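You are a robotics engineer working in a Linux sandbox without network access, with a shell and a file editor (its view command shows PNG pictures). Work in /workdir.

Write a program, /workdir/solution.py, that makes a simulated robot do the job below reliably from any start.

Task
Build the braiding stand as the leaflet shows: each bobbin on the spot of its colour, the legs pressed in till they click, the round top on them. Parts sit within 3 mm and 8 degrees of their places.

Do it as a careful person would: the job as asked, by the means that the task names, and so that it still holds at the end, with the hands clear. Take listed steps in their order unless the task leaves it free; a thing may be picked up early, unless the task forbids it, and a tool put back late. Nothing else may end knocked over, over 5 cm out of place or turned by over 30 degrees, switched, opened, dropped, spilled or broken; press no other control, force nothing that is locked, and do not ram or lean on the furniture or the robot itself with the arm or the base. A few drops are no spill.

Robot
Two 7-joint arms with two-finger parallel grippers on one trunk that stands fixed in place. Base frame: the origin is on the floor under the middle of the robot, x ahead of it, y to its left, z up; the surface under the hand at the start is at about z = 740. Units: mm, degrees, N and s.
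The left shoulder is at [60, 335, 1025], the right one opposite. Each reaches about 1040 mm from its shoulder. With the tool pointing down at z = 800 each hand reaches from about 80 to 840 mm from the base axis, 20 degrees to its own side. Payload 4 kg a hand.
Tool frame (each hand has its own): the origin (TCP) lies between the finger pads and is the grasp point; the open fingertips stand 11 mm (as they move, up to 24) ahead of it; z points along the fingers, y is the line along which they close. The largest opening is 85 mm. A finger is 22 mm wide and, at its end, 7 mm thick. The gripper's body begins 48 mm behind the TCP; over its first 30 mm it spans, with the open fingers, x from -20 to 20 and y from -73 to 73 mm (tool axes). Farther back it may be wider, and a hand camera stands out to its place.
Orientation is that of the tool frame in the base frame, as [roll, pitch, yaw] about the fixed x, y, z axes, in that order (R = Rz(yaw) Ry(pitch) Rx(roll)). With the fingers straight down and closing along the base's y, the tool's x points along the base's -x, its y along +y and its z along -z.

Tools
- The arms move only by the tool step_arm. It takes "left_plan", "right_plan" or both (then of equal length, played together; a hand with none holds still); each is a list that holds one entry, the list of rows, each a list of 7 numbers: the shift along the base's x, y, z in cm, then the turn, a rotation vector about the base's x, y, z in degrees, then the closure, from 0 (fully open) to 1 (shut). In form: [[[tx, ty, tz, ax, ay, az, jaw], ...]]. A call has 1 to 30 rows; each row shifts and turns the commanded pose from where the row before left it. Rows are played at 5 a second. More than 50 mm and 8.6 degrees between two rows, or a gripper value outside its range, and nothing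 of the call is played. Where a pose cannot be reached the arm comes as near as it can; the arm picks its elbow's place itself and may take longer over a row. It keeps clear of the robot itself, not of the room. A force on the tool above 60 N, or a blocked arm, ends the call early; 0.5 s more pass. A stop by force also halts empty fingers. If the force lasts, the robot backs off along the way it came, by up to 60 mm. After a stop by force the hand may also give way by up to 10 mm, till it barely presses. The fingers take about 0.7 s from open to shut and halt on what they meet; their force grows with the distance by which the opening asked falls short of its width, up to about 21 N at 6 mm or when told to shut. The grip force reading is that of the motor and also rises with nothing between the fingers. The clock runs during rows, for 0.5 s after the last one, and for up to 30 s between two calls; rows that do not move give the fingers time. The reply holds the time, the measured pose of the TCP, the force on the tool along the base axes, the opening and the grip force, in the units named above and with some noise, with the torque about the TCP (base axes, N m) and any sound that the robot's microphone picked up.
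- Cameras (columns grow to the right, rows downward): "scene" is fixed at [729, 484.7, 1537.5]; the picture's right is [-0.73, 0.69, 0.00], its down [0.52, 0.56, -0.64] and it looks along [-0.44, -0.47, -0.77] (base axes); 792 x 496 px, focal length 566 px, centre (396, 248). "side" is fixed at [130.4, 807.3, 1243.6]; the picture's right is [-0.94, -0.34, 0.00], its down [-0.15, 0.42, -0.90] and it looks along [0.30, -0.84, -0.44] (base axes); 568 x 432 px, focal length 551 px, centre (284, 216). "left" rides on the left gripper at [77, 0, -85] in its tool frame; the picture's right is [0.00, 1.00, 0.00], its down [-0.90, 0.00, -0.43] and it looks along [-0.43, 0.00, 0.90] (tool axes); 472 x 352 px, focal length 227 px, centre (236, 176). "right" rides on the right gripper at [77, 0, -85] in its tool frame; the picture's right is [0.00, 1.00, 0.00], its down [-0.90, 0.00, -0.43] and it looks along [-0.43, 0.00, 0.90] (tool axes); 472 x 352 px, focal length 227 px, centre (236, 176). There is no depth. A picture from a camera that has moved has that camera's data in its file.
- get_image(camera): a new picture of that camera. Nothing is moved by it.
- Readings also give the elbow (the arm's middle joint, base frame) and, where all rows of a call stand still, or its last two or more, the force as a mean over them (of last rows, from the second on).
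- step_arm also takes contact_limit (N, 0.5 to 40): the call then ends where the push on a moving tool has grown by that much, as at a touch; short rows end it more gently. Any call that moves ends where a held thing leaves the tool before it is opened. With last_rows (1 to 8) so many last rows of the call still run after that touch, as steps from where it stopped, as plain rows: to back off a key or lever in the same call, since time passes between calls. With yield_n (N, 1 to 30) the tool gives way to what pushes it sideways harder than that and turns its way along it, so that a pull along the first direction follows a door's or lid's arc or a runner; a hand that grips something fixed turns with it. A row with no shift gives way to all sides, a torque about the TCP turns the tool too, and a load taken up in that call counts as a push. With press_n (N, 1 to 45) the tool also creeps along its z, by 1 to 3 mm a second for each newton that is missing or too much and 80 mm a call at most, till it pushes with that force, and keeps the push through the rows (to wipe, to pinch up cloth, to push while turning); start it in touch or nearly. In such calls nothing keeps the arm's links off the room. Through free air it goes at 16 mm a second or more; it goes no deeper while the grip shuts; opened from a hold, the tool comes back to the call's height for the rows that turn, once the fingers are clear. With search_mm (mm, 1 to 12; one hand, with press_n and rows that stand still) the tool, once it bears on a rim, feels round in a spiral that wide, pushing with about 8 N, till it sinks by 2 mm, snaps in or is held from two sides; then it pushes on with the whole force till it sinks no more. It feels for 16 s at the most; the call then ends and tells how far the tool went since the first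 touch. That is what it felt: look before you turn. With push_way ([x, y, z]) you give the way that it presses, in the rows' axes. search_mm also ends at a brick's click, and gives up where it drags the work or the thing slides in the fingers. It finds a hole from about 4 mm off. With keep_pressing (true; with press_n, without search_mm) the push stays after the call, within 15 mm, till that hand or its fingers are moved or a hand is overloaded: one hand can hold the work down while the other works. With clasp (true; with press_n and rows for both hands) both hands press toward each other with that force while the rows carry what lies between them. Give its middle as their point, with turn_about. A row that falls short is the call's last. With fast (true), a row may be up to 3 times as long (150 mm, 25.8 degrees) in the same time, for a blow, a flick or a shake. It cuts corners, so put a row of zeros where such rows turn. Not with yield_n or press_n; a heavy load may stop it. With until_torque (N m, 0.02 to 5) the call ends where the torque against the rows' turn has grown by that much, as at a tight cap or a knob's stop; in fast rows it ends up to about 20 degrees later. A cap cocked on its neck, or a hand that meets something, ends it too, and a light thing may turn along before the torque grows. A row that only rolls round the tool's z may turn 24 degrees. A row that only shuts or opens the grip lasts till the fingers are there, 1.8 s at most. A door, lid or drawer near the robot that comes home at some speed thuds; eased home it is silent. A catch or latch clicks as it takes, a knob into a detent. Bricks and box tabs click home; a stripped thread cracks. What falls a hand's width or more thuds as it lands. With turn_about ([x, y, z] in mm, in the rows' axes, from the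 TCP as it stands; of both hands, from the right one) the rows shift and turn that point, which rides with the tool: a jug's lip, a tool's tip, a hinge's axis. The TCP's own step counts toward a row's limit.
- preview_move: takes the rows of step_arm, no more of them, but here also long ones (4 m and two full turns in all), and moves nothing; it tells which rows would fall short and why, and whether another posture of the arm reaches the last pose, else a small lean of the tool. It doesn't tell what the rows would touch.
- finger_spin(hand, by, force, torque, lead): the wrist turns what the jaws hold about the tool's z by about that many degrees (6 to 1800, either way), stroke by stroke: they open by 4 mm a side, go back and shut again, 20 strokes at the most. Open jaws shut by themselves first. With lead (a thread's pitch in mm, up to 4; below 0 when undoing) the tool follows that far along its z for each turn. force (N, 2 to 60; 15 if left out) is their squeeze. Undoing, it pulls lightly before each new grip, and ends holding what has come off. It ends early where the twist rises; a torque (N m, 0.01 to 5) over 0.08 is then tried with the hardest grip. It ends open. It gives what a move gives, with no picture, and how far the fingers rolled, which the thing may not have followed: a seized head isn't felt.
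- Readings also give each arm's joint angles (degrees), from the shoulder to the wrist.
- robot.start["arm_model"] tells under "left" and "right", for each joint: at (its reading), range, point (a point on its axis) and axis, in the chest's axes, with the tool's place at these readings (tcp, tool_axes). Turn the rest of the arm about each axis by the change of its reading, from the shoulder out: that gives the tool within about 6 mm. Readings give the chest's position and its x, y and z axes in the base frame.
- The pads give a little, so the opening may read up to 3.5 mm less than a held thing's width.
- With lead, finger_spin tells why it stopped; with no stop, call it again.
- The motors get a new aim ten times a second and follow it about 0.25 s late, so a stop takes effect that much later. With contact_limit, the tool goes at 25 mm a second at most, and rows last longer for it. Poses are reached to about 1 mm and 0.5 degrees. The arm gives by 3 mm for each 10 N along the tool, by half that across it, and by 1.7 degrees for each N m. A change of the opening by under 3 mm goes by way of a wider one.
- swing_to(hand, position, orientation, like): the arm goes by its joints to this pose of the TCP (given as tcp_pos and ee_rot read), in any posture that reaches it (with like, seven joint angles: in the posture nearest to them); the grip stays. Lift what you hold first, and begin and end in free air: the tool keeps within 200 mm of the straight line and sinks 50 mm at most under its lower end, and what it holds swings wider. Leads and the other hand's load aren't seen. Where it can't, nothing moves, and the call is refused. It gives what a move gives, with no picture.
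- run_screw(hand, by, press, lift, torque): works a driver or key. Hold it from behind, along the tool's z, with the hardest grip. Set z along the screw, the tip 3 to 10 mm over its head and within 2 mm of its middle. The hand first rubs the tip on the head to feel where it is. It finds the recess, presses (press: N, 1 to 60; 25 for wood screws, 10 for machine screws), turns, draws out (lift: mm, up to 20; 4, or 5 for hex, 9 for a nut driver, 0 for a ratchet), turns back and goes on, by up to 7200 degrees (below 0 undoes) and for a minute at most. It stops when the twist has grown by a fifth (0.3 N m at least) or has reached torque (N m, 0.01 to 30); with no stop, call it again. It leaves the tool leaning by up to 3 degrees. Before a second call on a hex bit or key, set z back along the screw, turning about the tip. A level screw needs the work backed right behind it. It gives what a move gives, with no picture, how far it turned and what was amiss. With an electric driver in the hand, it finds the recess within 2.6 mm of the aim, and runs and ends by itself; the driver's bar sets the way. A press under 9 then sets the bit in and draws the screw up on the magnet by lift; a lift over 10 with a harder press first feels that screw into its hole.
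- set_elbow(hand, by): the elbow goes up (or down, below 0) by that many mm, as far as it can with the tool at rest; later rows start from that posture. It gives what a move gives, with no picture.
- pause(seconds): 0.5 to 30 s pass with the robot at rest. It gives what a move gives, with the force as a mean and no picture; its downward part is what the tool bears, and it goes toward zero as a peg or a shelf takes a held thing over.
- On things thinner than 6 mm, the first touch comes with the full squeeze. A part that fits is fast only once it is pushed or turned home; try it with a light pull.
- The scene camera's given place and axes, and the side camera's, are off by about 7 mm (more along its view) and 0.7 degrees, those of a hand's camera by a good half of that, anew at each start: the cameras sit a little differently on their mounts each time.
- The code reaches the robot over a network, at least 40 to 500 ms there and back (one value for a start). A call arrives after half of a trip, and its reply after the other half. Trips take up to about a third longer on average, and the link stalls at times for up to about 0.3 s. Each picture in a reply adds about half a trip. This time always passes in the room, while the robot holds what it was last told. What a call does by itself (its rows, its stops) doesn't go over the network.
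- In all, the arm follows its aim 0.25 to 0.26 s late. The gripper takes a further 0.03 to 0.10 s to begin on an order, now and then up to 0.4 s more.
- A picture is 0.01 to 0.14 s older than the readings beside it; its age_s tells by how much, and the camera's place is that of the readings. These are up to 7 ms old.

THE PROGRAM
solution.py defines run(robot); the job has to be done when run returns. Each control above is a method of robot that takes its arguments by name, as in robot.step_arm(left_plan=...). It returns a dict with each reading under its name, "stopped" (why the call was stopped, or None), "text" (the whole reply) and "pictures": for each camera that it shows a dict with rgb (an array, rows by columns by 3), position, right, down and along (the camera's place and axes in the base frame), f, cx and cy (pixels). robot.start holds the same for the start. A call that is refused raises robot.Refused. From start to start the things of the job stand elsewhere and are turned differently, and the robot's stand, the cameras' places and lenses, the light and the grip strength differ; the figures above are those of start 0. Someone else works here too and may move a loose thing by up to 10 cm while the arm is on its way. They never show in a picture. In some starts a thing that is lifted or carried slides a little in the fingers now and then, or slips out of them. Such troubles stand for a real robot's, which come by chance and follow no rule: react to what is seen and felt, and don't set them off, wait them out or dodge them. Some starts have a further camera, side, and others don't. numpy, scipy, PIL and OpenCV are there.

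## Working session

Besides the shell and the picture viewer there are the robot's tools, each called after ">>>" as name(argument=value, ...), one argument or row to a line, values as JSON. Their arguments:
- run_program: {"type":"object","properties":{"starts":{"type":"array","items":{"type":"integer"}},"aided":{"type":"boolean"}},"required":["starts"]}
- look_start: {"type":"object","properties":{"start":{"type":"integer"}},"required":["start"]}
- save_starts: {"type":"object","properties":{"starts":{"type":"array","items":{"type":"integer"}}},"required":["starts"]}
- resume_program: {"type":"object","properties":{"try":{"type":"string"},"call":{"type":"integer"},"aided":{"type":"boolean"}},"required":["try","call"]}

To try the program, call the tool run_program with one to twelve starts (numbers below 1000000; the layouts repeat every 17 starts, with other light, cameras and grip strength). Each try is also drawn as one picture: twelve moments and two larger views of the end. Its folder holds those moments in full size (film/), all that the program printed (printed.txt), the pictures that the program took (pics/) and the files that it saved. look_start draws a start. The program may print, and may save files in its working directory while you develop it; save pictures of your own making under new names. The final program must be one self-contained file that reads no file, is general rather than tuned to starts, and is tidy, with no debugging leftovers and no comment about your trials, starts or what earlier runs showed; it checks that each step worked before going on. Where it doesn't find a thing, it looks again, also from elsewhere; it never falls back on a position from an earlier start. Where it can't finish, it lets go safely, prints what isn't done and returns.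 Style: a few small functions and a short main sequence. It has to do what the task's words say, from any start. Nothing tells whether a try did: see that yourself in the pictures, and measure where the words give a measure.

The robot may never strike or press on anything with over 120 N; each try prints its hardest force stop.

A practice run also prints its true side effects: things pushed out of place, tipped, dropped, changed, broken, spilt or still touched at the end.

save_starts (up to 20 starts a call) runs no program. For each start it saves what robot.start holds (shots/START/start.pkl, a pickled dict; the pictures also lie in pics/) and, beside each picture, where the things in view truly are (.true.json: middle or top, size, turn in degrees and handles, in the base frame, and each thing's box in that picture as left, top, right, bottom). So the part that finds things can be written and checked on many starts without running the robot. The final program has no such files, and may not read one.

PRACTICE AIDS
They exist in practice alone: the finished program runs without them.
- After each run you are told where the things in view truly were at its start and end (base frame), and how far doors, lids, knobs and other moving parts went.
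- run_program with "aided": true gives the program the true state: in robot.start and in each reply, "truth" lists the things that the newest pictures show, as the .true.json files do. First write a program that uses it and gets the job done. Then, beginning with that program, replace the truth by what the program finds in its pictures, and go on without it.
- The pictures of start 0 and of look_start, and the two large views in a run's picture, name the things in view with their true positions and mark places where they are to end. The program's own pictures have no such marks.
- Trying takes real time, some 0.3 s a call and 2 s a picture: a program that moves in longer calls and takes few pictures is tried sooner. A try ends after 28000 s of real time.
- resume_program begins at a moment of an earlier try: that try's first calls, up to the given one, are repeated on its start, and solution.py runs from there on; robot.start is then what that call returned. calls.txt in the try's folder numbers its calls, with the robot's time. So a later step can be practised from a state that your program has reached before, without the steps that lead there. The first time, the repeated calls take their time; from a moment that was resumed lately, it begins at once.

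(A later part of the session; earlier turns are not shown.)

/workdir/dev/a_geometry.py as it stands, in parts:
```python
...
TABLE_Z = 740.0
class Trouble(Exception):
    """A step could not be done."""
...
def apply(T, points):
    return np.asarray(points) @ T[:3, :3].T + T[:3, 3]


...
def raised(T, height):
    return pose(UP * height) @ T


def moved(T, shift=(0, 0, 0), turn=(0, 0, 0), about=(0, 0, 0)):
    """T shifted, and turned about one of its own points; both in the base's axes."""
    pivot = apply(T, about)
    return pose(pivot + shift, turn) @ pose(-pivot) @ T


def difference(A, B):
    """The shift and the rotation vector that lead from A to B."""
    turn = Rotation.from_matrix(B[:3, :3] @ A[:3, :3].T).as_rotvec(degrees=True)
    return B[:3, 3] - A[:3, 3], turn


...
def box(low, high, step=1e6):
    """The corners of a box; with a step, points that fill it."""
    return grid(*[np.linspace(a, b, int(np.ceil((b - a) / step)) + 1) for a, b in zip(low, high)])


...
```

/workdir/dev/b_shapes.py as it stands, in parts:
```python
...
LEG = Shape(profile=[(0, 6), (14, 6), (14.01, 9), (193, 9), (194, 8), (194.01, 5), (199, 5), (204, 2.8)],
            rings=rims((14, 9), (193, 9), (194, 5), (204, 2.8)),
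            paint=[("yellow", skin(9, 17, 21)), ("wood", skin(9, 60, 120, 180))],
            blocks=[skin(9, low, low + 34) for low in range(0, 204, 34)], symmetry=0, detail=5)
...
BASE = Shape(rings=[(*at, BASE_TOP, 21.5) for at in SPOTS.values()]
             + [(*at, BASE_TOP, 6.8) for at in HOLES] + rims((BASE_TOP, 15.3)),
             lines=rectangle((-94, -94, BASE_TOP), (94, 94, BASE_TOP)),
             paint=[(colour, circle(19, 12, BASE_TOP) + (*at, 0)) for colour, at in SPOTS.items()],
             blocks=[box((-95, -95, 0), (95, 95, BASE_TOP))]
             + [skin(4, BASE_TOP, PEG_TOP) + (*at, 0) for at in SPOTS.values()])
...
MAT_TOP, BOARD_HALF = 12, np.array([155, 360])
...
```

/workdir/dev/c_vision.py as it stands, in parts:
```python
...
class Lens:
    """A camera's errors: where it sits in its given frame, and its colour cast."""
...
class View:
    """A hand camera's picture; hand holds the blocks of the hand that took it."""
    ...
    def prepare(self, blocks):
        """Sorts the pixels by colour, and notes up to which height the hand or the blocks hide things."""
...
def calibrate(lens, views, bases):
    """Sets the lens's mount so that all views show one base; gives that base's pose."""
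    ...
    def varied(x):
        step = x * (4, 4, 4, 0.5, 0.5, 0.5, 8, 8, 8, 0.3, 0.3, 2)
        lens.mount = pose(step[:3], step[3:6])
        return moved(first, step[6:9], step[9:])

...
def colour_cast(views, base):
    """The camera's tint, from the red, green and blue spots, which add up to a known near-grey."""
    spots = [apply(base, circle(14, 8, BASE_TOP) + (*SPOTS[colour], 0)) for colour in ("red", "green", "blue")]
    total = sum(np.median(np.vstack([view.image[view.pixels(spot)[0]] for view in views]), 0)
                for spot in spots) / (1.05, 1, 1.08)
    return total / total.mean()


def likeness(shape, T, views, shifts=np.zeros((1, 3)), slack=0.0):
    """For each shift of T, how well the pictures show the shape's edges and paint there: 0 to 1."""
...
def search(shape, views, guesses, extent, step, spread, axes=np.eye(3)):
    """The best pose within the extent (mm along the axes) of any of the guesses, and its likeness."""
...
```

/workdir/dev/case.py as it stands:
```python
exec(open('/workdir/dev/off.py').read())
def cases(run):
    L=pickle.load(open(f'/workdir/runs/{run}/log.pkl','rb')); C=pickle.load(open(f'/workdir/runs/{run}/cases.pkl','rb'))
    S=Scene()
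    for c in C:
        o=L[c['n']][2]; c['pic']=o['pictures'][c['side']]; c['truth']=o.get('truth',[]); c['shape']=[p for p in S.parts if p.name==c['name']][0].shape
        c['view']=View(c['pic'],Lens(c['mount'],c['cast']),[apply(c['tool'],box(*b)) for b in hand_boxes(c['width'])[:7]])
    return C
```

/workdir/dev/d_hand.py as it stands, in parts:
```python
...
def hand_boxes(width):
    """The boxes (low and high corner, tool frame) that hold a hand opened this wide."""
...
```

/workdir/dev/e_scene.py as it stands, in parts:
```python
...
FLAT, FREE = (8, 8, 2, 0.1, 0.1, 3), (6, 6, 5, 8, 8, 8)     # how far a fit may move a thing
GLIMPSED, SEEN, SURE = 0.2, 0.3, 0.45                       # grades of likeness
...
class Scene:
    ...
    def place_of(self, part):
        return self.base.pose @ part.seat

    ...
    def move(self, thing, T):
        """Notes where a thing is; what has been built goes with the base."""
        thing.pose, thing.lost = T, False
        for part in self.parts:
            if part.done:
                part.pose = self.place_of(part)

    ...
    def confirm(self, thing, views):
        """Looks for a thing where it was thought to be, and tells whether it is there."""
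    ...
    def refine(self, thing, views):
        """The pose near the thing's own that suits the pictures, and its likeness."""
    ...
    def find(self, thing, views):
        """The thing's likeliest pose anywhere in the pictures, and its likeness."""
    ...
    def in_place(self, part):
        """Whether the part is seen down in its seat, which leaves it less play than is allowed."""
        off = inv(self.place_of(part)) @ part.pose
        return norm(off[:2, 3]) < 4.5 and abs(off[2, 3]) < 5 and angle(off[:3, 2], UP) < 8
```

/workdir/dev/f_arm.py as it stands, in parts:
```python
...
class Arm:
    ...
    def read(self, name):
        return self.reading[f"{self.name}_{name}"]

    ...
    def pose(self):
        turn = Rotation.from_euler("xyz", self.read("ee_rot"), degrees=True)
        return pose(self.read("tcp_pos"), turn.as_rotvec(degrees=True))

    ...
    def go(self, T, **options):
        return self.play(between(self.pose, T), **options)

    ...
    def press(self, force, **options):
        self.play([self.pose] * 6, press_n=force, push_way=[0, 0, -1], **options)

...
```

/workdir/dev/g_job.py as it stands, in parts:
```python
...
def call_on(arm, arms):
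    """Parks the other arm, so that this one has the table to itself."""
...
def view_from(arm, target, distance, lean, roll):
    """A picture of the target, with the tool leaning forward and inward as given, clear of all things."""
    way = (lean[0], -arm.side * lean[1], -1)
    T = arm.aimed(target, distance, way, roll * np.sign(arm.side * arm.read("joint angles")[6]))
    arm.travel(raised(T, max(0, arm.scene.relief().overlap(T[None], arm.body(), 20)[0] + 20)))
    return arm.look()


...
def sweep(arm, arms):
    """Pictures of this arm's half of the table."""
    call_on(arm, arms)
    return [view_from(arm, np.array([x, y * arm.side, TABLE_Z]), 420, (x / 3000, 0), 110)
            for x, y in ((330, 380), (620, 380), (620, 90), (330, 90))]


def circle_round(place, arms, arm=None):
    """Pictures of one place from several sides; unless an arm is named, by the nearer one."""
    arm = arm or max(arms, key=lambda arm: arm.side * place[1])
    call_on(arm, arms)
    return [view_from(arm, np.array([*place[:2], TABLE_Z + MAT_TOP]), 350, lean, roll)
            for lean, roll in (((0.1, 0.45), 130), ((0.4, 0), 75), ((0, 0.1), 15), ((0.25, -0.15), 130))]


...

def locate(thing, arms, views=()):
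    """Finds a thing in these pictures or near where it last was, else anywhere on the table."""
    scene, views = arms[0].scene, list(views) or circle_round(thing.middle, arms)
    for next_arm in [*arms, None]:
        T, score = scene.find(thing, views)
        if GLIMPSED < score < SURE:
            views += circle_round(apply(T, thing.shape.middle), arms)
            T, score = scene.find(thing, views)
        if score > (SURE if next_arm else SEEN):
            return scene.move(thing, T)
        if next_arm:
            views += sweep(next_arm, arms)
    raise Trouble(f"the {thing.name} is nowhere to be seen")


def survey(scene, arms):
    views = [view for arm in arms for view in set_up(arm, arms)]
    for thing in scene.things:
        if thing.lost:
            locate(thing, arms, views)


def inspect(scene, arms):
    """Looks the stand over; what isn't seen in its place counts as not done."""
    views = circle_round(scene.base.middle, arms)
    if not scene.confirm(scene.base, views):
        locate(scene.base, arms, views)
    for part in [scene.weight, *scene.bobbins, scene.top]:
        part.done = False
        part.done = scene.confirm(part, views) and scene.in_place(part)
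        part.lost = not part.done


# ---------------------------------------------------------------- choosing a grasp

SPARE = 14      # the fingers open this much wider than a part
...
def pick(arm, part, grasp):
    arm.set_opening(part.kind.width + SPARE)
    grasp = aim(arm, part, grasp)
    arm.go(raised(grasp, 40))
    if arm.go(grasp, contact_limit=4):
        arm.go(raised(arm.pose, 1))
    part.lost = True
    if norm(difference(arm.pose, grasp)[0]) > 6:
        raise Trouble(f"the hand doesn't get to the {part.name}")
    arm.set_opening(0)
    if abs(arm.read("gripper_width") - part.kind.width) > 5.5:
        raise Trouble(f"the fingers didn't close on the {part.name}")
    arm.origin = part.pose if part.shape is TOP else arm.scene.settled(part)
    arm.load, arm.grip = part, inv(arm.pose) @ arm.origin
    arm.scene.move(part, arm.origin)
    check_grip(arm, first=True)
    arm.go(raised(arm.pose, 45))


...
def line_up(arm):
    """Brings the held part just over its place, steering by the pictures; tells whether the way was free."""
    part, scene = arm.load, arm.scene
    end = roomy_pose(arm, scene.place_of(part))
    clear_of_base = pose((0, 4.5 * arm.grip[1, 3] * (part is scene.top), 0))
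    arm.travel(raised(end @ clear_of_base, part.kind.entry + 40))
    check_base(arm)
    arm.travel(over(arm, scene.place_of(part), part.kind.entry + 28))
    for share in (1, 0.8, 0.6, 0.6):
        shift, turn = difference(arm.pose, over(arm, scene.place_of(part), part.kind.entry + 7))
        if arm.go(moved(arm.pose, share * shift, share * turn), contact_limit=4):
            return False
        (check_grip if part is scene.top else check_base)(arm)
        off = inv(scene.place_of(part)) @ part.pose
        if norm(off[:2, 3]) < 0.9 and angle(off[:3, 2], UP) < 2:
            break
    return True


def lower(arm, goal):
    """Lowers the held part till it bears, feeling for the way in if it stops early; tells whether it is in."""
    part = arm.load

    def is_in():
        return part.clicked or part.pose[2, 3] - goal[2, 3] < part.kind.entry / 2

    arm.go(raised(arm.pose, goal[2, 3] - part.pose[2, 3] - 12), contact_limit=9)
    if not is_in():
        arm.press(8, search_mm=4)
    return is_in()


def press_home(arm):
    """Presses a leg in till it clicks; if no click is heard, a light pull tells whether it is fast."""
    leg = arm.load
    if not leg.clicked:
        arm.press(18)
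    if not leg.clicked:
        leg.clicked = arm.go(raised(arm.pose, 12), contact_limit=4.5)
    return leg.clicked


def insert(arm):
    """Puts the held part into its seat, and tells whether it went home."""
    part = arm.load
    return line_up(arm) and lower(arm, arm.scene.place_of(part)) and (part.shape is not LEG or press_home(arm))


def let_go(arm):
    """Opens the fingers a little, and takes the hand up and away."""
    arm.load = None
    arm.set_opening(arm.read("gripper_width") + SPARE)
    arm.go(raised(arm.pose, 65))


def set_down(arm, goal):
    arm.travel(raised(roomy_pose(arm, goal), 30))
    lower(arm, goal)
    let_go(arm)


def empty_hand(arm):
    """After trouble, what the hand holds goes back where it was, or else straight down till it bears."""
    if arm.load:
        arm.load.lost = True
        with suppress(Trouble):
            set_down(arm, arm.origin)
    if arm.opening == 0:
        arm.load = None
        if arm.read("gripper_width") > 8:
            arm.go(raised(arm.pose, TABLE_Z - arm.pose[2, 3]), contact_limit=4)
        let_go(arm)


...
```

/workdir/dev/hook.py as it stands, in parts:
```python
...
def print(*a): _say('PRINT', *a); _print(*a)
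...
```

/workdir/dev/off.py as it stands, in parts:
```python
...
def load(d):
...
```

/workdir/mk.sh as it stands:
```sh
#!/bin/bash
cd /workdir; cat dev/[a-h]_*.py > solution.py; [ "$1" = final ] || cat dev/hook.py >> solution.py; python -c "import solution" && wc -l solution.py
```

View /workdir/tmp/a.png

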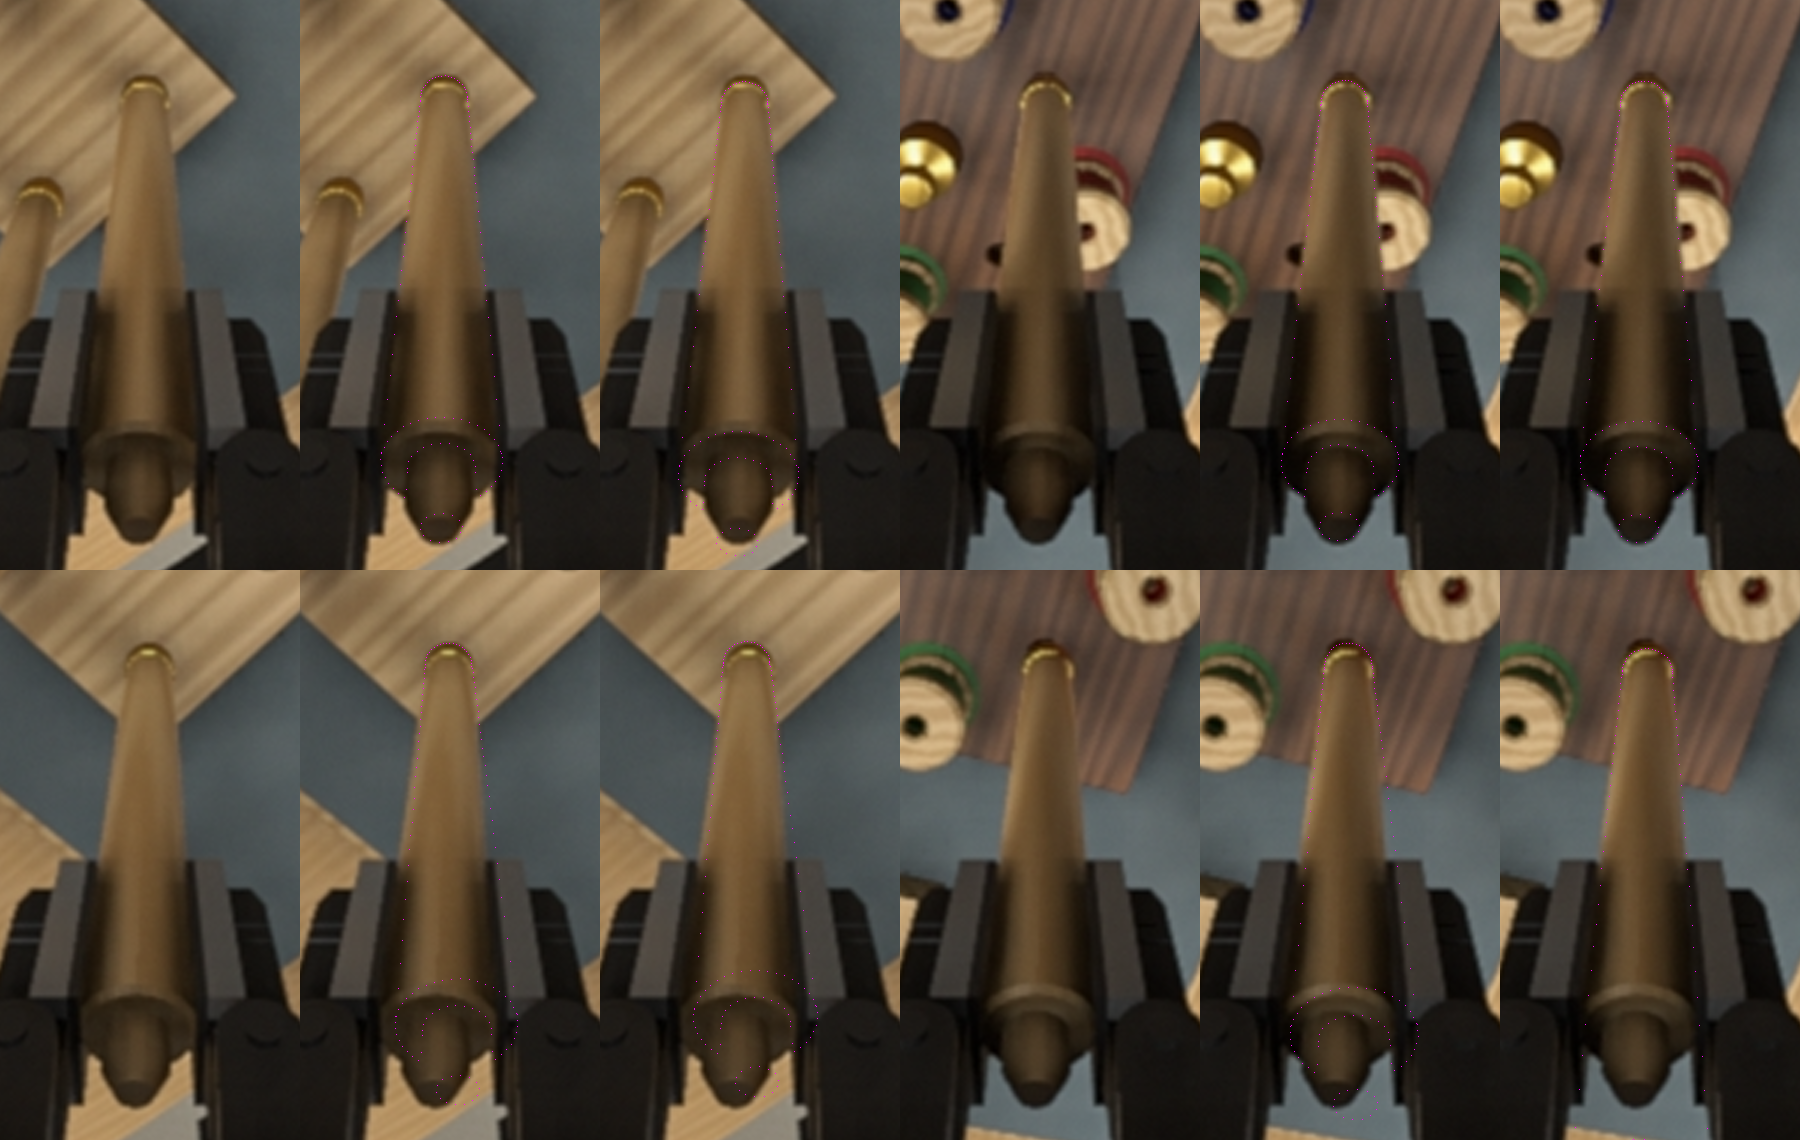

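```bash
cd /workdir && cat > tmp/c.py <<'E'
exec(open('/workdir/dev/case.py').read())
def calviews(run,side):
    L=pickle.load(open(f'/workdir/runs/{run}/log.pkl','rb'))
    out=[];last=L[0][2]
    for n,(nm,kw,o) in enumerate(L):
        if nm=='step_arm': last=o
        if nm=='get_image' and kw['camera']==side:
            T=pose(last[side+'_tcp_pos'],Rotation.from_euler('xyz',last[side+'_ee_rot'],degrees=True).as_rotvec(degrees=True))
            out.append((n,o['pictures'][side],T,last[side+'_gripper_width'],o.get('truth',[])))
    return out
if __name__=='__main__':
  for run in sys.argv[1:]:
    C=cases(run)
    for side in ('left','right'):
        cs=[c for c in C if c['side']==side]
        if not cs: continue
        lens=Lens(cs[0]['mount'].copy(),cs[0]['cast'])
        P=calviews(run,side)[4:8]
        V=[View(p,lens,[apply(T,box(*b)) for b in hand_boxes(w)[:7]]) for n,p,T,w,t in P]
        base=cs[0]['base']
        near=[c for c in cs if not c['first'] and ('bobbin' in c['name'] or 'weight' in c['name'])][:6:2]
        for c in near:
            c['view'].lens=lens; c['view'].prepare(c['blocks']+[apply(c['tool']@c['grip'],b) for b in c['shape'].blocks])
        V2=V+[c['view'] for c in near]
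        m0=np.r_[difference(pose(),lens.mount)]
        def inhand():
            e=[]
            for c in cs:
                if 'leg' in c['name'] or 'top' in c['name']: continue
                v=View(c['pic'],lens,c['view'].hand);v.prepare(c['blocks'])
                tt=min([t for t in c['truth'] if c['name'].split()[0] in t['name']] or [None])
                if not tt: continue
                T=c['tool']@c['grip'];T=moved(T,tt['centre']-apply(T,c['shape'].middle))
                T,s=search(c['shape'],[v],[T],(3,3,3),1.5,(3,3,3,1,1,1))
                e.append(c['tool'][:3,:3].T@(apply(T,c['shape'].middle)-tt['centre']))
            return np.median(e,0) if e else None
        e0=inhand()
        B=calibrate(lens,V2,[search(BASE,[v],[base],(6,6,0),3,FLAT)[0] for v in V2])
        tb=[t for t in P[0][4] if 'base' in t['name']][0]['centre']
        print(run,side,'old',m0,'inhand',e0,'\n     new',np.r_[difference(pose(),lens.mount)],'inhand',inhand(),'base err',apply(B,BASE.middle)-tb,len(near),flush=True)
E
python tmp/c.py 013_start5 013_start4 013_start8 013_start9 013_start12 013_start14
```

```text
013_start5 left old [ 0.52 -1.13 -0.25 -0.05 -0.14  0.05] inhand [-2.05 -0.99 -0.65] 
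     new [ 1.89 -3.7  -0.14 -0.4  -0.3  -0.12] inhand [-0.36  0.21  0.08] base err [ 0.25  0.59 -0.45] 3Traceback (most recent call last):
  File "/workdir/tmp/c.py", line 37, in <module>
    e0=inhand()
  File "/workdir/tmp/c.py", line 31, in inhand
    tt=min([t for t in c['truth'] if c['name'].split()[0] in t['name']] or [None])
TypeError: '<' not supported between instances of 'dict' and 'dict'
```

```bash
cd /workdir && for s in 9 12 14; do echo "== $s"; grep -n -B7 -A7 PRINT runs/013_start$s/trace.txt | cut -c1-230 | cut -d- -f2- ; done | head -170
```

```text
== 9
[149 200s p39]    > left hand would fall short: row 22, 23, 24, 25, 26, 27, 28, 29 (row 22: joint 1 at its end (1 is at the shoulder); short by 8.0 mm and 5.0 degrees; another posture of the {} [None]
[150 200s p39]    > left hand would fall short: row 26, 27, 28, 29 (row 26: joint 1, 6 at its end (1 is at the shoulder); short by 6.0 mm and 4.0 degrees; another posture of the arm reaches  {} [None]
[151 200s p39]    > left hand would fall short: row 24, 25, 26, 27, 28, 29 (row 24: joint 1 at its end (1 is at the shoulder); short by 12.0 mm and 7.0 degrees; another posture of the arm re {} [None]
[152 200s p39]    > left hand would fall short: row 12, 13, 14, 15, 16, 17, 18, 19, 20, 21, 22, 23, 24 (row 12: joint 4 at its end (1 is at the shoulder); short by 10.0 mm and 7.0 degrees; a {} [None]
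[153 200s p39]    > left hand would fall short: row 22, 23, 24, 25, 26, 27, 28, 29 (row 22: joint 1 at its end (1 is at the shoulder); short by 10.0 mm and 7.0 degrees; another posture of th {} [None]
[154 200s p39]    > left hand would fall short: row 26, 27, 28, 29 (row 26: joint 1 at its end (1 is at the shoulder); short by 9.0 mm and 7.0 degrees; another posture of the arm reaches the {} [None]
[154 200s p39] choose_grasp ===== yellow bobbin NONE 
75:[154 200s p39] PRINT Trying again: no hand can bring the yellow bobbin to its place.
[163 223s p43] find yellow bobbin 0.64 at [277.8 411.9 755.8] tilt 89.9/90 err [-0.2 -0.1 -2.2] 
[165 223s p43] choose_grasp ===== yellow bobbin left [278.3 422.  764.2] z [-0.3 -7.1 -7.1] posture [383.9  53.8  -7.2] 
[171 233s p45] confirm yellow bobbin True 0.81 (0.81/0.68) at [279.  412.6 759.3] tilt 90.0/90 err [1.  0.6 1.3] 
[175 239s p46] check_grip 0.43/0.48 w 35.2 grip [-3.5  0.7 14.6] TRUE [-2.8  0.2 12.6] axis [40.7  0.5] at [280.5 410.1 757. ] tilt 90.0/90 err [ 0.5 -1.9 -1. ] off [-201.8  385.2  -15.9] 
[177 240s p46]    > left hand would fall short: row 7, 8, 9, 10, 11, 12 (row 7: joint 4 at its end (1 is at the shoulder); short by 8.0 mm and 2.0 degrees; another posture of the arm reaches {} [None]
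[182 250s p47] check_grip 0.50/0.54 w 35.2 grip [-5.8 -0.1 17. ] TRUE [-2.4 -0.4 12.8] axis [40.7  0.4] at [481.4   5.8 850.6] tilt 0.3/1 err [-0.6 -0.2 -5.4] off [ 0.2 -0.1 58.6] 
[182 250s p47] confirm base True 0.83 (0.83/0.84) at [411.1   6.1 773.8] tilt 0.0/0 err [1.1 1.1 0.8] 
-
[467 653s p127] confirm base True 0.74 (0.74/0.74) at [410.4   6.  773.5] tilt 0.0/0 err [0.4 1.  0.5] 
[467 653s p127] confirm counterweight True 0.68 (0.68/0.71) at [411.2   6.1 788.3] tilt 2.5/0 err [1.2 0.1 0.3] 
[467 653s p127] confirm red bobbin True 0.68 (0.68/0.71) at [340.7   3.7 790.6] tilt 1.3/0 err [ 0.7 -1.3 -0.4] 
[467 653s p127] confirm green bobbin True 0.71 (0.71/0.68) at [410.8  74.1 790.1] tilt 0.4/0 err [ 0.8 -0.9 -0.9] 
[467 653s p127] confirm yellow bobbin True 0.61 (0.61/0.65) at [480.1   9.4 794.2] tilt 3.5/0 err [-0.9  3.4  3.2] 
[467 653s p127] confirm blue bobbin True 0.56 (0.43/0.56!) at [409.7 -67.6 791.5] tilt 8.9/0 err [-1.3 -3.6  0.5] 
[467 653s p127] confirm round top True 0.69 (0.43/0.56!) at [410.6   5.6 959.6] tilt 0.2/0 err [-0.4 -0.4 -1.4] 
191:[468 663s p127] PRINT Not in place: blue bobbin.
== 12
[34 63s p16] find red bobbin 0.62 at [ 438.1 -128.8  772.9] tilt 1.6/0 err [-1.9  0.2  1.9] (4s)
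[34 63s p16] find green bobbin 0.61 at [ 455.3 -300.4  771.6] tilt 3.7/0 err [-3.7 -1.4  0.6] (6s)
[34 63s p16] find yellow bobbin 0.69 at [468.9 134.6 773. ] tilt 0.5/0 err [-0.1  0.6  2. ] (7s)
[34 63s p16] find blue bobbin 0.55 at [462.2 221.1 772.6] tilt 2.3/0 err [0.2 1.1 1.6] (6s)
[34 63s p16] find counterweight 0.56 at [ 542.4 -232.1  775.4] tilt 1.6/0 err [-2.6 -1.1 -0.6] (6s)
[37 97s p16] choose_grasp ===== counterweight right [ 542.4 -232.1  787. ] z [ -0.  -0. -10.] posture [498.5  41.2  -3. ] 
[42 105s p18] confirm counterweight True 0.32 (0.32/0.35) at [ 542.9 -235.4  771.6] tilt 0.8/0 err [-28.1 -94.4  -4.4] 
17:[45 111s p18] PRINT Trying again: the fingers didn't close on the counterweight.
[55 130s p22] find counterweight 0.70 at [ 571.5 -142.6  775.9] tilt 0.3/0 err [ 0.5 -1.6 -0.1] 
[57 130s p22] choose_grasp ===== counterweight right [ 571.5 -142.6  787. ] z [  0.  -0. -10.] posture [ 551.2   48.1 -114.4] 
[62 139s p24] confirm counterweight True 0.71 (0.71/0.75) at [ 571.8 -141.8  774.5] tilt 0.1/0 err [ 0.8 -0.8 -1.5] 
[66 145s p25] check_grip 0.74/0.74 w 27.8 grip [ 0.3 -0.1 10.1] TRUE [-0.2 -0.2 11.1] axis [0.1 0.2] at [ 571.7 -140.5  777. ] tilt 0.1/0 err [-0.3  0.5  1. ] off [ -37.  -146.3  -10.7] 
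[72 151s p26] check_grip 0.69/0.67 w 27.8 grip [ 0.1 -0.3 10.5] TRUE [-0.2  0.2 11.6] axis [0.1 0.2] at [609.5   5.1 834.1] tilt 0.3/0 err [-0.5  0.1  1.1] off [ 0.3 -0.4 46.1] 
[72 151s p26] confirm base True 0.92 (0.92/0.92) at [609.5   4.6 773.3] tilt 0.1/0 err [-0.5 -0.4  0.3] 
[77 157s p27] check_grip 0.76/0.73 w 27.8 grip [ 0.  -0.1 10.8] TRUE [-0.2 -0.3 11.4] axis [0.1 0.2] at [609.1   5.3 802.6] tilt 0.1/0 err [0.1 0.3 0.6] off [-0.4  0.8 14.4] 
-
[240 407s p69] confirm base True 0.60 (0.60/0.60) at [610.1   5.2 773.5] tilt 0.1/0 err [0.1 0.2 0.5] 
[245 412s p70] check_grip 0.61/0.61 w 17.4 grip [-8.  -1.  83.4] TRUE [-2.  -0.1 78.5] axis [0.7 0.2] at [567.9 -36.1 881. ] tilt 0.3/1 err [ 0.9  5.9 -5. ] off [ 0.1  1.1 20.6] 
[245 412s p70] confirm base True 0.76 (0.76/0.82) at [610.3   4.8 773.4] tilt 0.1/0 err [ 0.3 -0.2  0.4] 
[247 414s p71] check_grip 0.69/0.68 w 17.4 grip [-8.  -0.9 83.5] TRUE [-1.8 -0.3 78.2] axis [0.7 0.2] at [567.6 -37.8 881.7] tilt 0.3/1 err [ 0.6  6.2 -5.3] off [-0.6 -0.3 21.4] 
[247 414s p71] confirm base True 0.75 (0.75/0.76) at [610.1   5.1 773.3] tilt 0.1/0 err [0.1 0.1 0.3] 
[248 417s p71]    > stopped in row 1 (left hand): touch {'contact_limit': 9} [[-0.4, 1.3, 1.1]]
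[249 434s p71] insert False short 7.3 
100:[249 434s p71] PRINT Trying again: the leg 1 doesn't go into its place.
[269 465s p75] find leg 1 0.84 at [610.  204.4 860.2] tilt 0.1/0 err [0.  0.4 0.2] 
[271 465s p75] choose_grasp ===== leg 1 left [608.3 202.5 939.9] z [ 1.8  1.8 -9.7] posture [568.6  60.2 106.7] 
[277 473s p77] confirm leg 1 True 0.81 (0.81/0.81) at [609.4 204.2 860.4] tilt 0.2/0 err [-0.6  0.2  0.4] 
[281 480s p78] check_grip 0.64/0.65 w 17.7 grip [16.5  0.5 75.8] TRUE [16.   0.  76.3] axis [-14.5  -0.1] at [609.2 204.9 860.4] tilt 0.2/0 err [-0.8 -0.1  0.4] off [ 40.2 241.5  -0.2] 
[287 486s p79] check_grip 0.83/0.83 w 17.7 grip [16.6  0.3 76.1] TRUE [16.2  0.2 76.6] axis [-14.5  -0.2] at [569.5 -37.  914.4] tilt 0.1/0 err [-0.5 -0.   0.4] off [ 1.8 -0.2 54.1] 
[287 486s p79] confirm base True 0.61 (0.61/0.61) at [609.9   5.4 773.3] tilt 0.1/0 err [-0.1  0.4  0.3] 
[291 491s p80] check_grip 0.80/0.76 w 17.7 grip [16.6  0.3 75.9] TRUE [15.8  0.4 76.1] axis [-14.5  -0.1] at [568.2 -36.3 880. ] tilt 0.2/0 err [-0.8 -0.3  0. ] off [ 0.4  0.6 19.9] 
-
[482 771s p132] confirm base True 0.60 (0.60/0.60) at [609.9   4.9 773. ] tilt 0.1/0 err [-1.1 -0.1 -0. ] 
[482 771s p132] confirm counterweight True 0.54 (0.54/0.58) at [613.4   6.  780.7] tilt 1.1/0 err [ 3.4  1.  -7.3] 
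[482 771s p132] confirm red bobbin True 0.54 (0.54/0.50) at [540.4   4.7 792.2] tilt 0.7/0 err [-0.6  0.7  1.2] 
[482 771s p132] confirm green bobbin True 0.53 (0.53/0.51) at [611.   75.3 790.9] tilt 4.4/0 err [ 1.   0.3 -0.1] 
[482 771s p132] confirm yellow bobbin True 0.58 (0.58/0.65) at [678.1   4.2 794.7] tilt 0.2/0 err [-2.9 -0.8  3.7] 
[482 771s p132] confirm blue bobbin True 0.71 (0.71/0.70) at [610.5 -65.8 791.8] tilt 1.5/0 err [-0.5  0.2  0.8] 
[482 771s p132] confirm round top True 0.72 (0.71/0.70) at [610.2   4.8 958.6] tilt 0.2/0 err [ 0.2 -0.2 -2.4] 
190:[483 780s p132] PRINT Not in place: counterweight.
== 14
[61 115s p22] check_grip 0.78/0.76 w 28.3 grip [ 0.6  1.2 12. ] TRUE [-0.5  0.3 10.3] axis [0.2 0.2] at [461.3  55.4 802.4] tilt 0.3/0 err [ 1.3  0.4 -1.6] off [ 0.3 -0.2 14.5] 
[61 115s p22] confirm base True 0.90 (0.90/0.92) at [461.4  55.7 772.8] tilt 0.1/0 err [ 1.4  0.7 -0.2] 
[62 118s p22]    > stopped in row 1 (left hand): touch {'contact_limit': 9} [[0.1, 0.6, 0.7]]
[62 118s p22] insert True short -1.1 
[67 122s p24] confirm counterweight True 0.77 (0.77/0.75) at [461.4  56.  786.7] tilt 0.9/0 err [ 1.4 -0.  -1.3] 
[69 122s p24] choose_grasp ===== red bobbin left [ 327.8 -328.   767.9] z [-0.  -2.6 -9.7] posture [642.8  46.4  29.9] 
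[75 132s p26] confirm red bobbin True 0.55 (0.47/0.55!) at [ 321.8 -326.4  761.3] tilt 14.9/0 err [-4.2  1.6  2.3] 
29:[75 132s p26] PRINT Trying again: the red bobbin needs another grasp.
[79 141s p26] choose_grasp ===== red bobbin right [ 324.2 -328.7  774.8] z [-1.8  1.8 -9.7] posture [327.9  30.  -10.1] 
[86 150s p28] confirm red bobbin True 0.86 (0.68/0.86!) at [ 325.7 -328.6  759.9] tilt 0.1/0 err [-0.3 -0.6  0.9] 
32:[86 150s p28] PRINT Trying again: the red bobbin needs another grasp.
[90 155s p28] choose_grasp ===== red bobbin left [ 325.7 -326.   767.9] z [-0.  -2.6 -9.7] posture [640.1  45.9  29.9] 
[96 165s p30] confirm red bobbin True 0.65 (0.50/0.65!) at [ 323.5 -327.8  760. ] tilt 3.6/0 err [-2.5  0.2  1. ] 
[100 171s p31] check_grip 0.55/0.46 w 36.2 grip [2.  2.2 9.7] TRUE [ 1.1 -0.1  8.8] axis [14.9  0.2] at [ 320.7 -329.2  758.3] tilt 0.1/0 err [-2.3 -1.2 -0.7] off [ -74.  -383.6  -33.2] 
[105 177s p32] check_grip 0.54/0.53 w 36.2 grip [2.6 2.2 9.3] TRUE [ 1.1 -0.2  8.6] axis [15.   0.1] at [390.1  54.5 854.7] tilt 0.2/0 err [-2.9  0.5 -0.3] off [-1.3 -0.6 63.8] 
[105 177s p32] confirm base True 0.87 (0.87/0.87) at [457.8  56.1 773.4] tilt 0.1/0 err [-2.2  1.1  0.4] 
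[108 180s p33] check_grip 0.54/0.54 w 36.2 grip [2.8 2.2 8.8] TRUE [ 0.4 -0.1  8.8] axis [15.   0.1] at [386.8  55.  820.7] tilt 0.2/1 err [-3.2  0.   0.7] off [-1.2 -0.7 29.3] 
[108 180s p33] confirm base True 0.87 (0.87/0.87) at [457.5  56.  773.8] tilt 0.1/0 err [-2.5  1.   0.8] 
-
[180 264s p53] check_grip 0.75/0.75 w 36.1 grip [0.2 2.2 6.2] TRUE [-1.  -0.4  6.7] axis [0.  0.1] at [528.8  54.1 819.5] tilt 0.1/0 err [-2.2 -1.9  0.5] off [ 0.5  0.2 29. ] 
[180 264s p53] confirm base True 0.85 (0.85/0.86) at [458.3  53.4 772.3] tilt 0.1/0 err [-1.7 -1.6 -0.7] 
[181 266s p53]    > stopped in row 2 (left hand): touch {'contact_limit': 9} [[-0.4, 0.3, 1.1]]
[181 266s p53] insert True short 1.1 
[186 271s p55] confirm yellow bobbin True 0.79 (0.79/0.71) at [528.9  54.4 791.7] tilt 0.5/0 err [-1.1 -1.6  0.7] 
[188 271s p55] choose_grasp ===== blue bobbin left [578.2 388.8 777.5] z [ -0.  -0. -10.] posture [524.7  43.5 -24.1] 
[195 281s p57] confirm blue bobbin True 0.77 (0.77/0.78) at [581.4 387.  771.2] tilt 0.4/0 err [1.4 0.  0.2] 
79:[198 287s p57] PRINT Trying again: the fingers didn't close on the blue bobbin.
[208 305s p61] find blue bobbin 0.61 at [518.2 376.  771.7] tilt 1.1/0 err [ 0.2 -0.   0.7] 
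[210 305s p61] choose_grasp ===== blue bobbin left [518.2 378.5 780.2] z [-0.  -2.6 -9.7] posture [477.8  42.6 -58.1] 
[215 313s p63] confirm blue bobbin True 0.81 (0.81/0.71) at [519.5 377.6 770.6] tilt 0.8/0 err [ 1.5  1.6 -0.4] 
[219 319s p64] check_grip 0.79/0.79 w 35.2 grip [ 0.1  1.4 10.1] TRUE [-1.6  0.1 10.2] axis [-14.7  -0. ] at [520.3 377.6 770.6] tilt 0.4/0 err [ 1.3  1.6 -0.4] off [ 64.3 393.7 -19.2] 
[225 327s p65] check_grip 0.83/0.85 w 35.2 grip [-0.2  1.7  9.9] TRUE [-1.8  0.4 10.5] axis [-14.6   0. ] at [457.2 -17.7 853.2] tilt 0.3/0 err [2.2 0.3 0.2] off [-1.6 -1.1 62.8] 
[225 327s p65] confirm base True 0.86 (0.86/0.87) at [460.6  55.3 772.6] tilt 0.1/0 err [ 0.6  0.3 -0.4] 
[228 330s p66] check_grip 0.78/0.78 w 35.2 grip [-0.1  1.5 10.2] TRUE [-2.1  0.  10.7] axis [-14.6   0. ] at [461.5 -14.6 820. ] tilt 0.6/0 err [2.5 0.4 0. ] off [ 0.1 -0.1 29.3] 
-
[418 565s p113] confirm base True 0.70 (0.70/0.70) at [459.   56.  772.7] tilt 0.1/0 err [-1.   1.  -0.3] 
[418 565s p113] confirm counterweight True 0.66 (0.66/0.68) at [459.5  56.4 787.7] tilt 1.5/0 err [-0.5  1.4 -0.3] 
[418 565s p113] confirm red bobbin True 0.71 (0.71/0.71) at [390.  54. 790.] tilt 1.8/0 err [ 0. -1. -1.] 
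[418 565s p113] confirm green bobbin True 0.71 (0.71/0.67) at [458.9 126.2 792.8] tilt 1.5/0 err [-1.1  1.2  1.8] 
[418 565s p113] confirm yellow bobbin True 0.59 (0.59/0.58) at [531.7  55.1 788.6] tilt 3.8/0 err [ 1.7  0.1 -2.4] 
[418 565s p113] confirm blue bobbin True 0.43 (0.43/0.43) at [457.7 -12.  794.7] tilt 3.1/0 err [-1.3  3.   3.7] 
[418 565s p113] confirm round top True 0.64 (0.43/0.43) at [460.2  54.8 958.9] tilt 0.2/0 err [ 1.2 -0.2 -2.1] 
164:[419 572s p113] PRINT The braiding stand is built.
```

```bash
cd /workdir && sed -i "s/tt=min(\[t for t in c\['truth'\] if c\['name'\].split()\[0\] in t\['name'\]\] or \[None\])/tt=([t for t in c['truth'] if c['name'].split()[0] in t['name']] or [None])[0]/; s/if 'leg' in c\['name'\] or 'top' in c\['name'\]: continue/if c['shape'] in (LEG,TOP): continue/; s/\[:6:2\]/[:4:3]/" tmp/c.py && python tmp/c.py 013_start5 013_start4 013_start8 013_start9 013_start12 013_start14
```

```text
013_start5 left old [ 0.52 -1.13 -0.25 -0.05 -0.14  0.05] inhand [-2.05 -0.99 -0.65] 
     new [ 2.09 -3.89 -0.1  -0.43 -0.29 -0.27] inhand [-0.22  0.46  0.09] base err [ 0.23  0.57 -0.39] 2
013_start5 right old [ 0.34  1.2  -3.62  0.13 -0.04 -0.09] inhand [-1.75 -0.07 -1.62] 
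     new [-0.06 -1.04 -3.18 -0.19  0.02 -0.1 ] inhand [-0.33 -0.35 -0.5 ] base err [-1.22  0.62  0.56] 2
013_start4 left old [-1.37  1.56 -1.53 -0.01  0.05 -0.13] inhand [-1.11  0.39 -0.57] 
     new [-1.4   0.24 -1.76 -0.21  0.02 -0.03] inhand [-0.32  0.15 -0.35] base err [-0.21  0.3   0.43] 2
013_start4 right old [ 1.19 -1.11  4.95  0.21  0.02  0.14] inhand None 
     new [ 1.19 -1.27  4.92  0.19  0.02  0.14] inhand None base err [ 0.35 -1.4  -0.19] 0
013_start8 left old [-0.71  2.09 -3.08  0.22  0.22 -0.07] inhand [-0.51  0.66 -0.48] 
     new [-0.45  0.51 -2.94  0.01  0.13  0.09] inhand [ 0.77  0.65 -0.14] base err [ 0.12  0.54 -0.03] 2
013_start8 right old [ 2.96  2.34  1.75  0.09 -0.29  0.18] inhand [-0.48 -2.25 -1.87] 
     new [ 3.71  2.58  2.13  0.14 -0.39  0.11] inhand [-0.77 -1.64 -1.56] base err [-1.87 -0.24  1.13] 2
013_start9 left old [ 1.61  2.82 -7.76 -0.15  0.31  0.09] inhand [-1.89  0.07 -1.11] 
     new [ 1.89  0.29 -7.44 -0.49  0.25  0.15] inhand [ 0.01  0.18 -0.09] base err [-0.05  0.32 -0.23] 2
013_start9 right old [-0.34 -3.16  3.39  0.04  0.11 -0.29] inhand [-1.79  0.68  0.05] 
     new [-0.39 -6.24  3.67 -0.38  0.11 -0.23] inhand [0.41 0.63 0.78] base err [-0.49  1.47  0.32] 2
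013_start12 left old [ 2.57 -0.08  9.05  0.08  0.13  0.03] inhand [ 0.5   0.02 -0.9 ] 
     new [ 2.71 -0.13  9.54  0.1   0.18 -0.23] inhand [ 0.26  0.43 -0.36] base err [-0.63  0.42 -0.01] 2
013_start12 right old [ 0.66  1.9  -5.47  0.21 -0.11  0.05] inhand [-0.8   0.58 -0.54] 
     new [-0.82  2.6  -4.96  0.32  0.13  0.01] inhand [-1.3  -0.41 -0.25] base err [-0.87 -1.15  0.18] 2
013_start14 left old [-2.86  1.95  5.91 -0.14  0.22  0.09] inhand [1.53 1.71 0.13] 
     new [-5.33  3.95  6.56  0.18  0.51  0.4 ] inhand [-0.04 -0.37  0.06] base err [-0.62  0.55 -0.41] 2
013_start14 right old [ 0.71  0.41  3.26 -0.14 -0.03 -0.1 ] inhand [-0.18 -0.09 -0.83] 
     new [ 1.21  0.6   3.04 -0.13 -0.14  0.03] inhand [-0.39  0.19 -1.07] base err [ 0.16 -0.68  0.25] 2
```

```bash
cd /workdir && cat runs/01[23]_start*/trace.txt | grep ' find ' | awk '{k=$5; if($5=="round"||$5=="leg"||$6=="bobbin"){s=$7}else{s=$6}; if($6=="bobbin")k="bobbin"; print k, s}' | sort | awk '{a[$1]=a[$1]" "$2} END{for(k in a)print k":"a[k]}' | cut -c1-420; python - <<'E'
import re
p='/workdir/dev/g_job.py';s=open(p).read()
a=s.index("def circle_round(");b=s.index("def locate(")
s=s[:a]+'''def circle_round(place, arms, arm=None, distance=350):
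    """Pictures of one place from several sides; unless an arm is named, by the nearer one."""
    arm = arm or max(arms, key=lambda arm: arm.side * place[1])
    call_on(arm, arms)
    return [view_from(arm, np.array([*place[:2], TABLE_Z + MAT_TOP]), distance, lean, roll)
            for lean, roll in (((0.1, 0.45), 130), ((0.4, 0), 75), ((0, 0.1), 15), ((0.25, -0.15), 130))]


def tune(arm, views, guess):
    """Calibrates the arm's camera on pictures of the base, if they agree, and tells whether they do."""
    scene, before = arm.scene, arm.lens.mount
    scene.prepare(views, scene.base)
    T = calibrate(arm.lens, views, [search(BASE, [view], [guess], (18, 18, 0), 6, FLAT)[0] for view in views])
    if min(likeness(BASE, T, [view])[0] for view in views) < SURE:
        arm.lens.mount = before
        return False
    arm.lens.cast = colour_cast(views, T)
    scene.move(scene.base, T)
    return True


def set_up(arm, arms):
    """Finds the base and calibrates the arm's camera on it from high up; gives the pictures taken."""
    scene = arm.scene
    for _ in range(3):
        views = sweep(arm, arms)
        T, score = max((scene.find(scene.base, [view]) for view in views), key=lambda pair: pair[1])
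        if score > SEEN:
            views += circle_round(T[:3, 3], arms, arm)
            if tune(arm, views[-4:], T):
                return views
    raise Trouble(f"the {arm.name} camera doesn't find the base")


'''+s[b:]
a=s.index("def survey(");b=s.index("# ---------------------------------------------------------------- choosing a grasp")
s=s[:a]+'''def survey(scene, arms):
    """Finds all things; then it is safe to calibrate the cameras from close by as well."""
    taken = {arm: set_up(arm, arms) for arm in arms}
    for thing in scene.things:
        if thing.lost:
            locate(thing, arms, sum(taken.values(), []))
    for arm in arms[::-1]:
        tune(arm, taken[arm][-4:] + circle_round(scene.base.middle, arms, arm, 170), scene.base.pose)


def inspect(scene, arms):
    """Looks the stand over; a part that has left its place counts as not done."""
    views = circle_round(scene.base.middle, arms)
    if not scene.confirm(scene.base, views):
        locate(scene.base, arms, views)
    for part in [scene.weight, *scene.bobbins, scene.top]:
        part.done = scene.confirm(part, views)


'''+s[b:]
s=s.replace("        if score > (SURE if next_arm else SEEN):","        if score > (SURE if next_arm or thing is scene.base else SEEN):")
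a=s.index("def press_home(");b=s.index("def let_go(")
s=s[:a]+'''def insert(arm):
    """Puts the held part into its seat, and tells whether it went home.

    A leg is pressed till it clicks; where no click is heard, a light pull tells whether it is fast.
    """
    part = arm.load
    line_up(arm)
    is_in = lower(arm, arm.scene.place_of(part))
    if part.shape is not LEG:
        return is_in
    if is_in and not part.clicked:
        arm.press(18)
    if not part.clicked:
        part.clicked = arm.go(raised(arm.pose, 12), contact_limit=4.5)
    return part.clicked


'''+s[b:]
s=s.replace('''steering by the pictures; tells whether the way was free."""''','''steering by the pictures, or till it touches."""''')
s=s.replace('''contact_limit=4):
            return False
        (check_grip''','''contact_limit=4):
            break
        (check_grip''')
s=s.replace('''            break
    return True


def lower''','''            break


def lower''')
s=s.replace('''    arm.go(raised(arm.pose, goal[2, 3] - part.pose[2, 3] - 12), contact_limit=9)
    if not is_in():''','''    if not part.clicked:
        arm.go(raised(arm.pose, goal[2, 3] - part.pose[2, 3] - 12), contact_limit=9)
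    if not is_in():''')
s=s.replace('''    if arm.load:
        arm.load.lost = True''','''    if arm.load and not arm.load.clicked:
        arm.load.lost = True''')
open(p,'w').write(s)
p='/workdir/dev/c_vision.py';s=open(p).read()
s=s.replace("(4, 4, 4, 0.5, 0.5, 0.5, 8, 8, 8, 0.3, 0.3, 2)","(4, 4, 6, 0.5, 0.5, 0.5, 8, 8, 8, 0.3, 0.3, 2)")
open(p,'w').write(s)
E
./mk.sh
```

```text
counterweight: 0.56 0.56 0.57 0.60 0.61 0.62 0.64 0.65 0.66 0.70 True True True True True True True True
round: 0.70 0.73 0.76 0.77 0.78 0.78 True True True True True True True True True
leg: 0.45 0.45 0.50 0.60 0.61 0.61 0.63 0.64 0.64 0.66 0.67 0.67 0.68 0.68 0.68 0.70 0.70 0.71 0.71 0.71 0.71 0.72 0.72 0.72 0.73 0.74 0.74 0.74 0.75 0.75 0.77 0.77 0.84 True True True True True True True True True True True True True True True True True True True True True True True True True True True True True True True True True True True True True True True True True True True
board: 0.59 0.60 0.60 0.61 0.63 0.65 True True True True True True True True
base: 0.21 0.24 0.27 0.28 0.28 0.30 0.30 0.31 0.32 0.32 0.33 0.38 0.38 0.39 0.40 0.40 0.41 0.41 False False False False False False False False True True True True True True True True True True True True True True True True
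bobbin: 0.48 0.48 0.50 0.51 0.52 0.55 0.55 0.56 0.58 0.59 0.61 0.61 0.62 0.63 0.63 0.63 0.64 0.64 0.65 0.69 0.69 0.69 0.70 0.70 0.72 0.73 0.73 0.74 0.74 0.76 0.79 False True True True True True True True True True True True True True True True True True True True True True True True True True True True True True True True True True True True True True True True
leaflet: 0.54 0.57 0.76 0.76 0.79 0.83 True True True True True True True True
1244 solution.py
```

```bash
cd /workdir && cat > tmp/d.py <<'E'
exec(open('/workdir/tmp/c.py').read().split("if __name__")[0])
for run in sys.argv[1:]:
    C=cases(run); side=C[0]['side']; lens=Lens(C[0]['mount'],C[0]['cast'])
    mk=lambda P:[View(p,lens,[apply(T,box(*b)) for b in hand_boxes(w)[:7]]) for n,p,T,w,t in P]
    V=mk(calviews(run,side)[4:8])
    S=Scene();S.move(S.base,C[0]['base'])
    out=[]
    for p in [S.weight,*S.bobbins,S.top]:
        p.pose=S.place_of(p)
        r=[]
        for vs in (V,V[1:3]):
            S.prepare(vs,p);T,sc=S.refine(p,vs);r.append(f"{sc:.2f}{'*' if S.in_place(replace(p,pose=T)) else ''}")
        out.append(p.name.split()[0]+' '+'/'.join(r));p.pose=None
    print(run,*out,flush=True)
E
python tmp/d.py 013_start5 013_start4 013_start8 013_start9 013_start12 013_start14; grep -h "confirm" runs/013_start{4,8,9,12,14}/trace.txt | grep -v base | awk '{for(i=1;i<=NF;i++) if($i=="True"||$i=="False") print $(i+1)}' | sort | head -30 | tr '\n' ' '
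```

```text
013_start5 counterweight 0.36/0.21 red 0.38/0.35 green 0.44/0.38 yellow 0.45/0.42* blue 0.46/0.36* round 0.14/0.14
013_start4 counterweight 0.39/0.30 red 0.37/0.40 green 0.35/0.40 yellow 0.46/0.38* blue 0.44/0.35* round 0.15/0.17
013_start8 counterweight 0.37/0.35 red 0.40/0.39 green 0.46/0.33* yellow 0.46/0.38 blue 0.44/0.44* round 0.16/0.17
013_start9 counterweight 0.40/0.24 red 0.36/0.31 green 0.44/0.37* yellow 0.47/0.36 blue 0.42/0.40 round 0.17/0.18
013_start12 counterweight 0.39/0.35 red 0.39/0.40 green 0.48/0.34 yellow 0.47/0.36* blue 0.45/0.48 round 0.16/0.18
013_start14 counterweight 0.38/0.41 red 0.36/0.44 green 0.42/0.41 yellow 0.39/0.43 blue 0.42/0.45 round 0.13/0.14
0.32 0.43 0.44 0.49 0.50 0.50 0.52 0.52 0.53 0.53 0.53 0.53 0.54 0.54 0.55 0.55 0.55 0.55 0.56 0.56 0.57 0.58 0.58 0.59 0.59 0.59 0.60 0.61 0.61 0.61 
```

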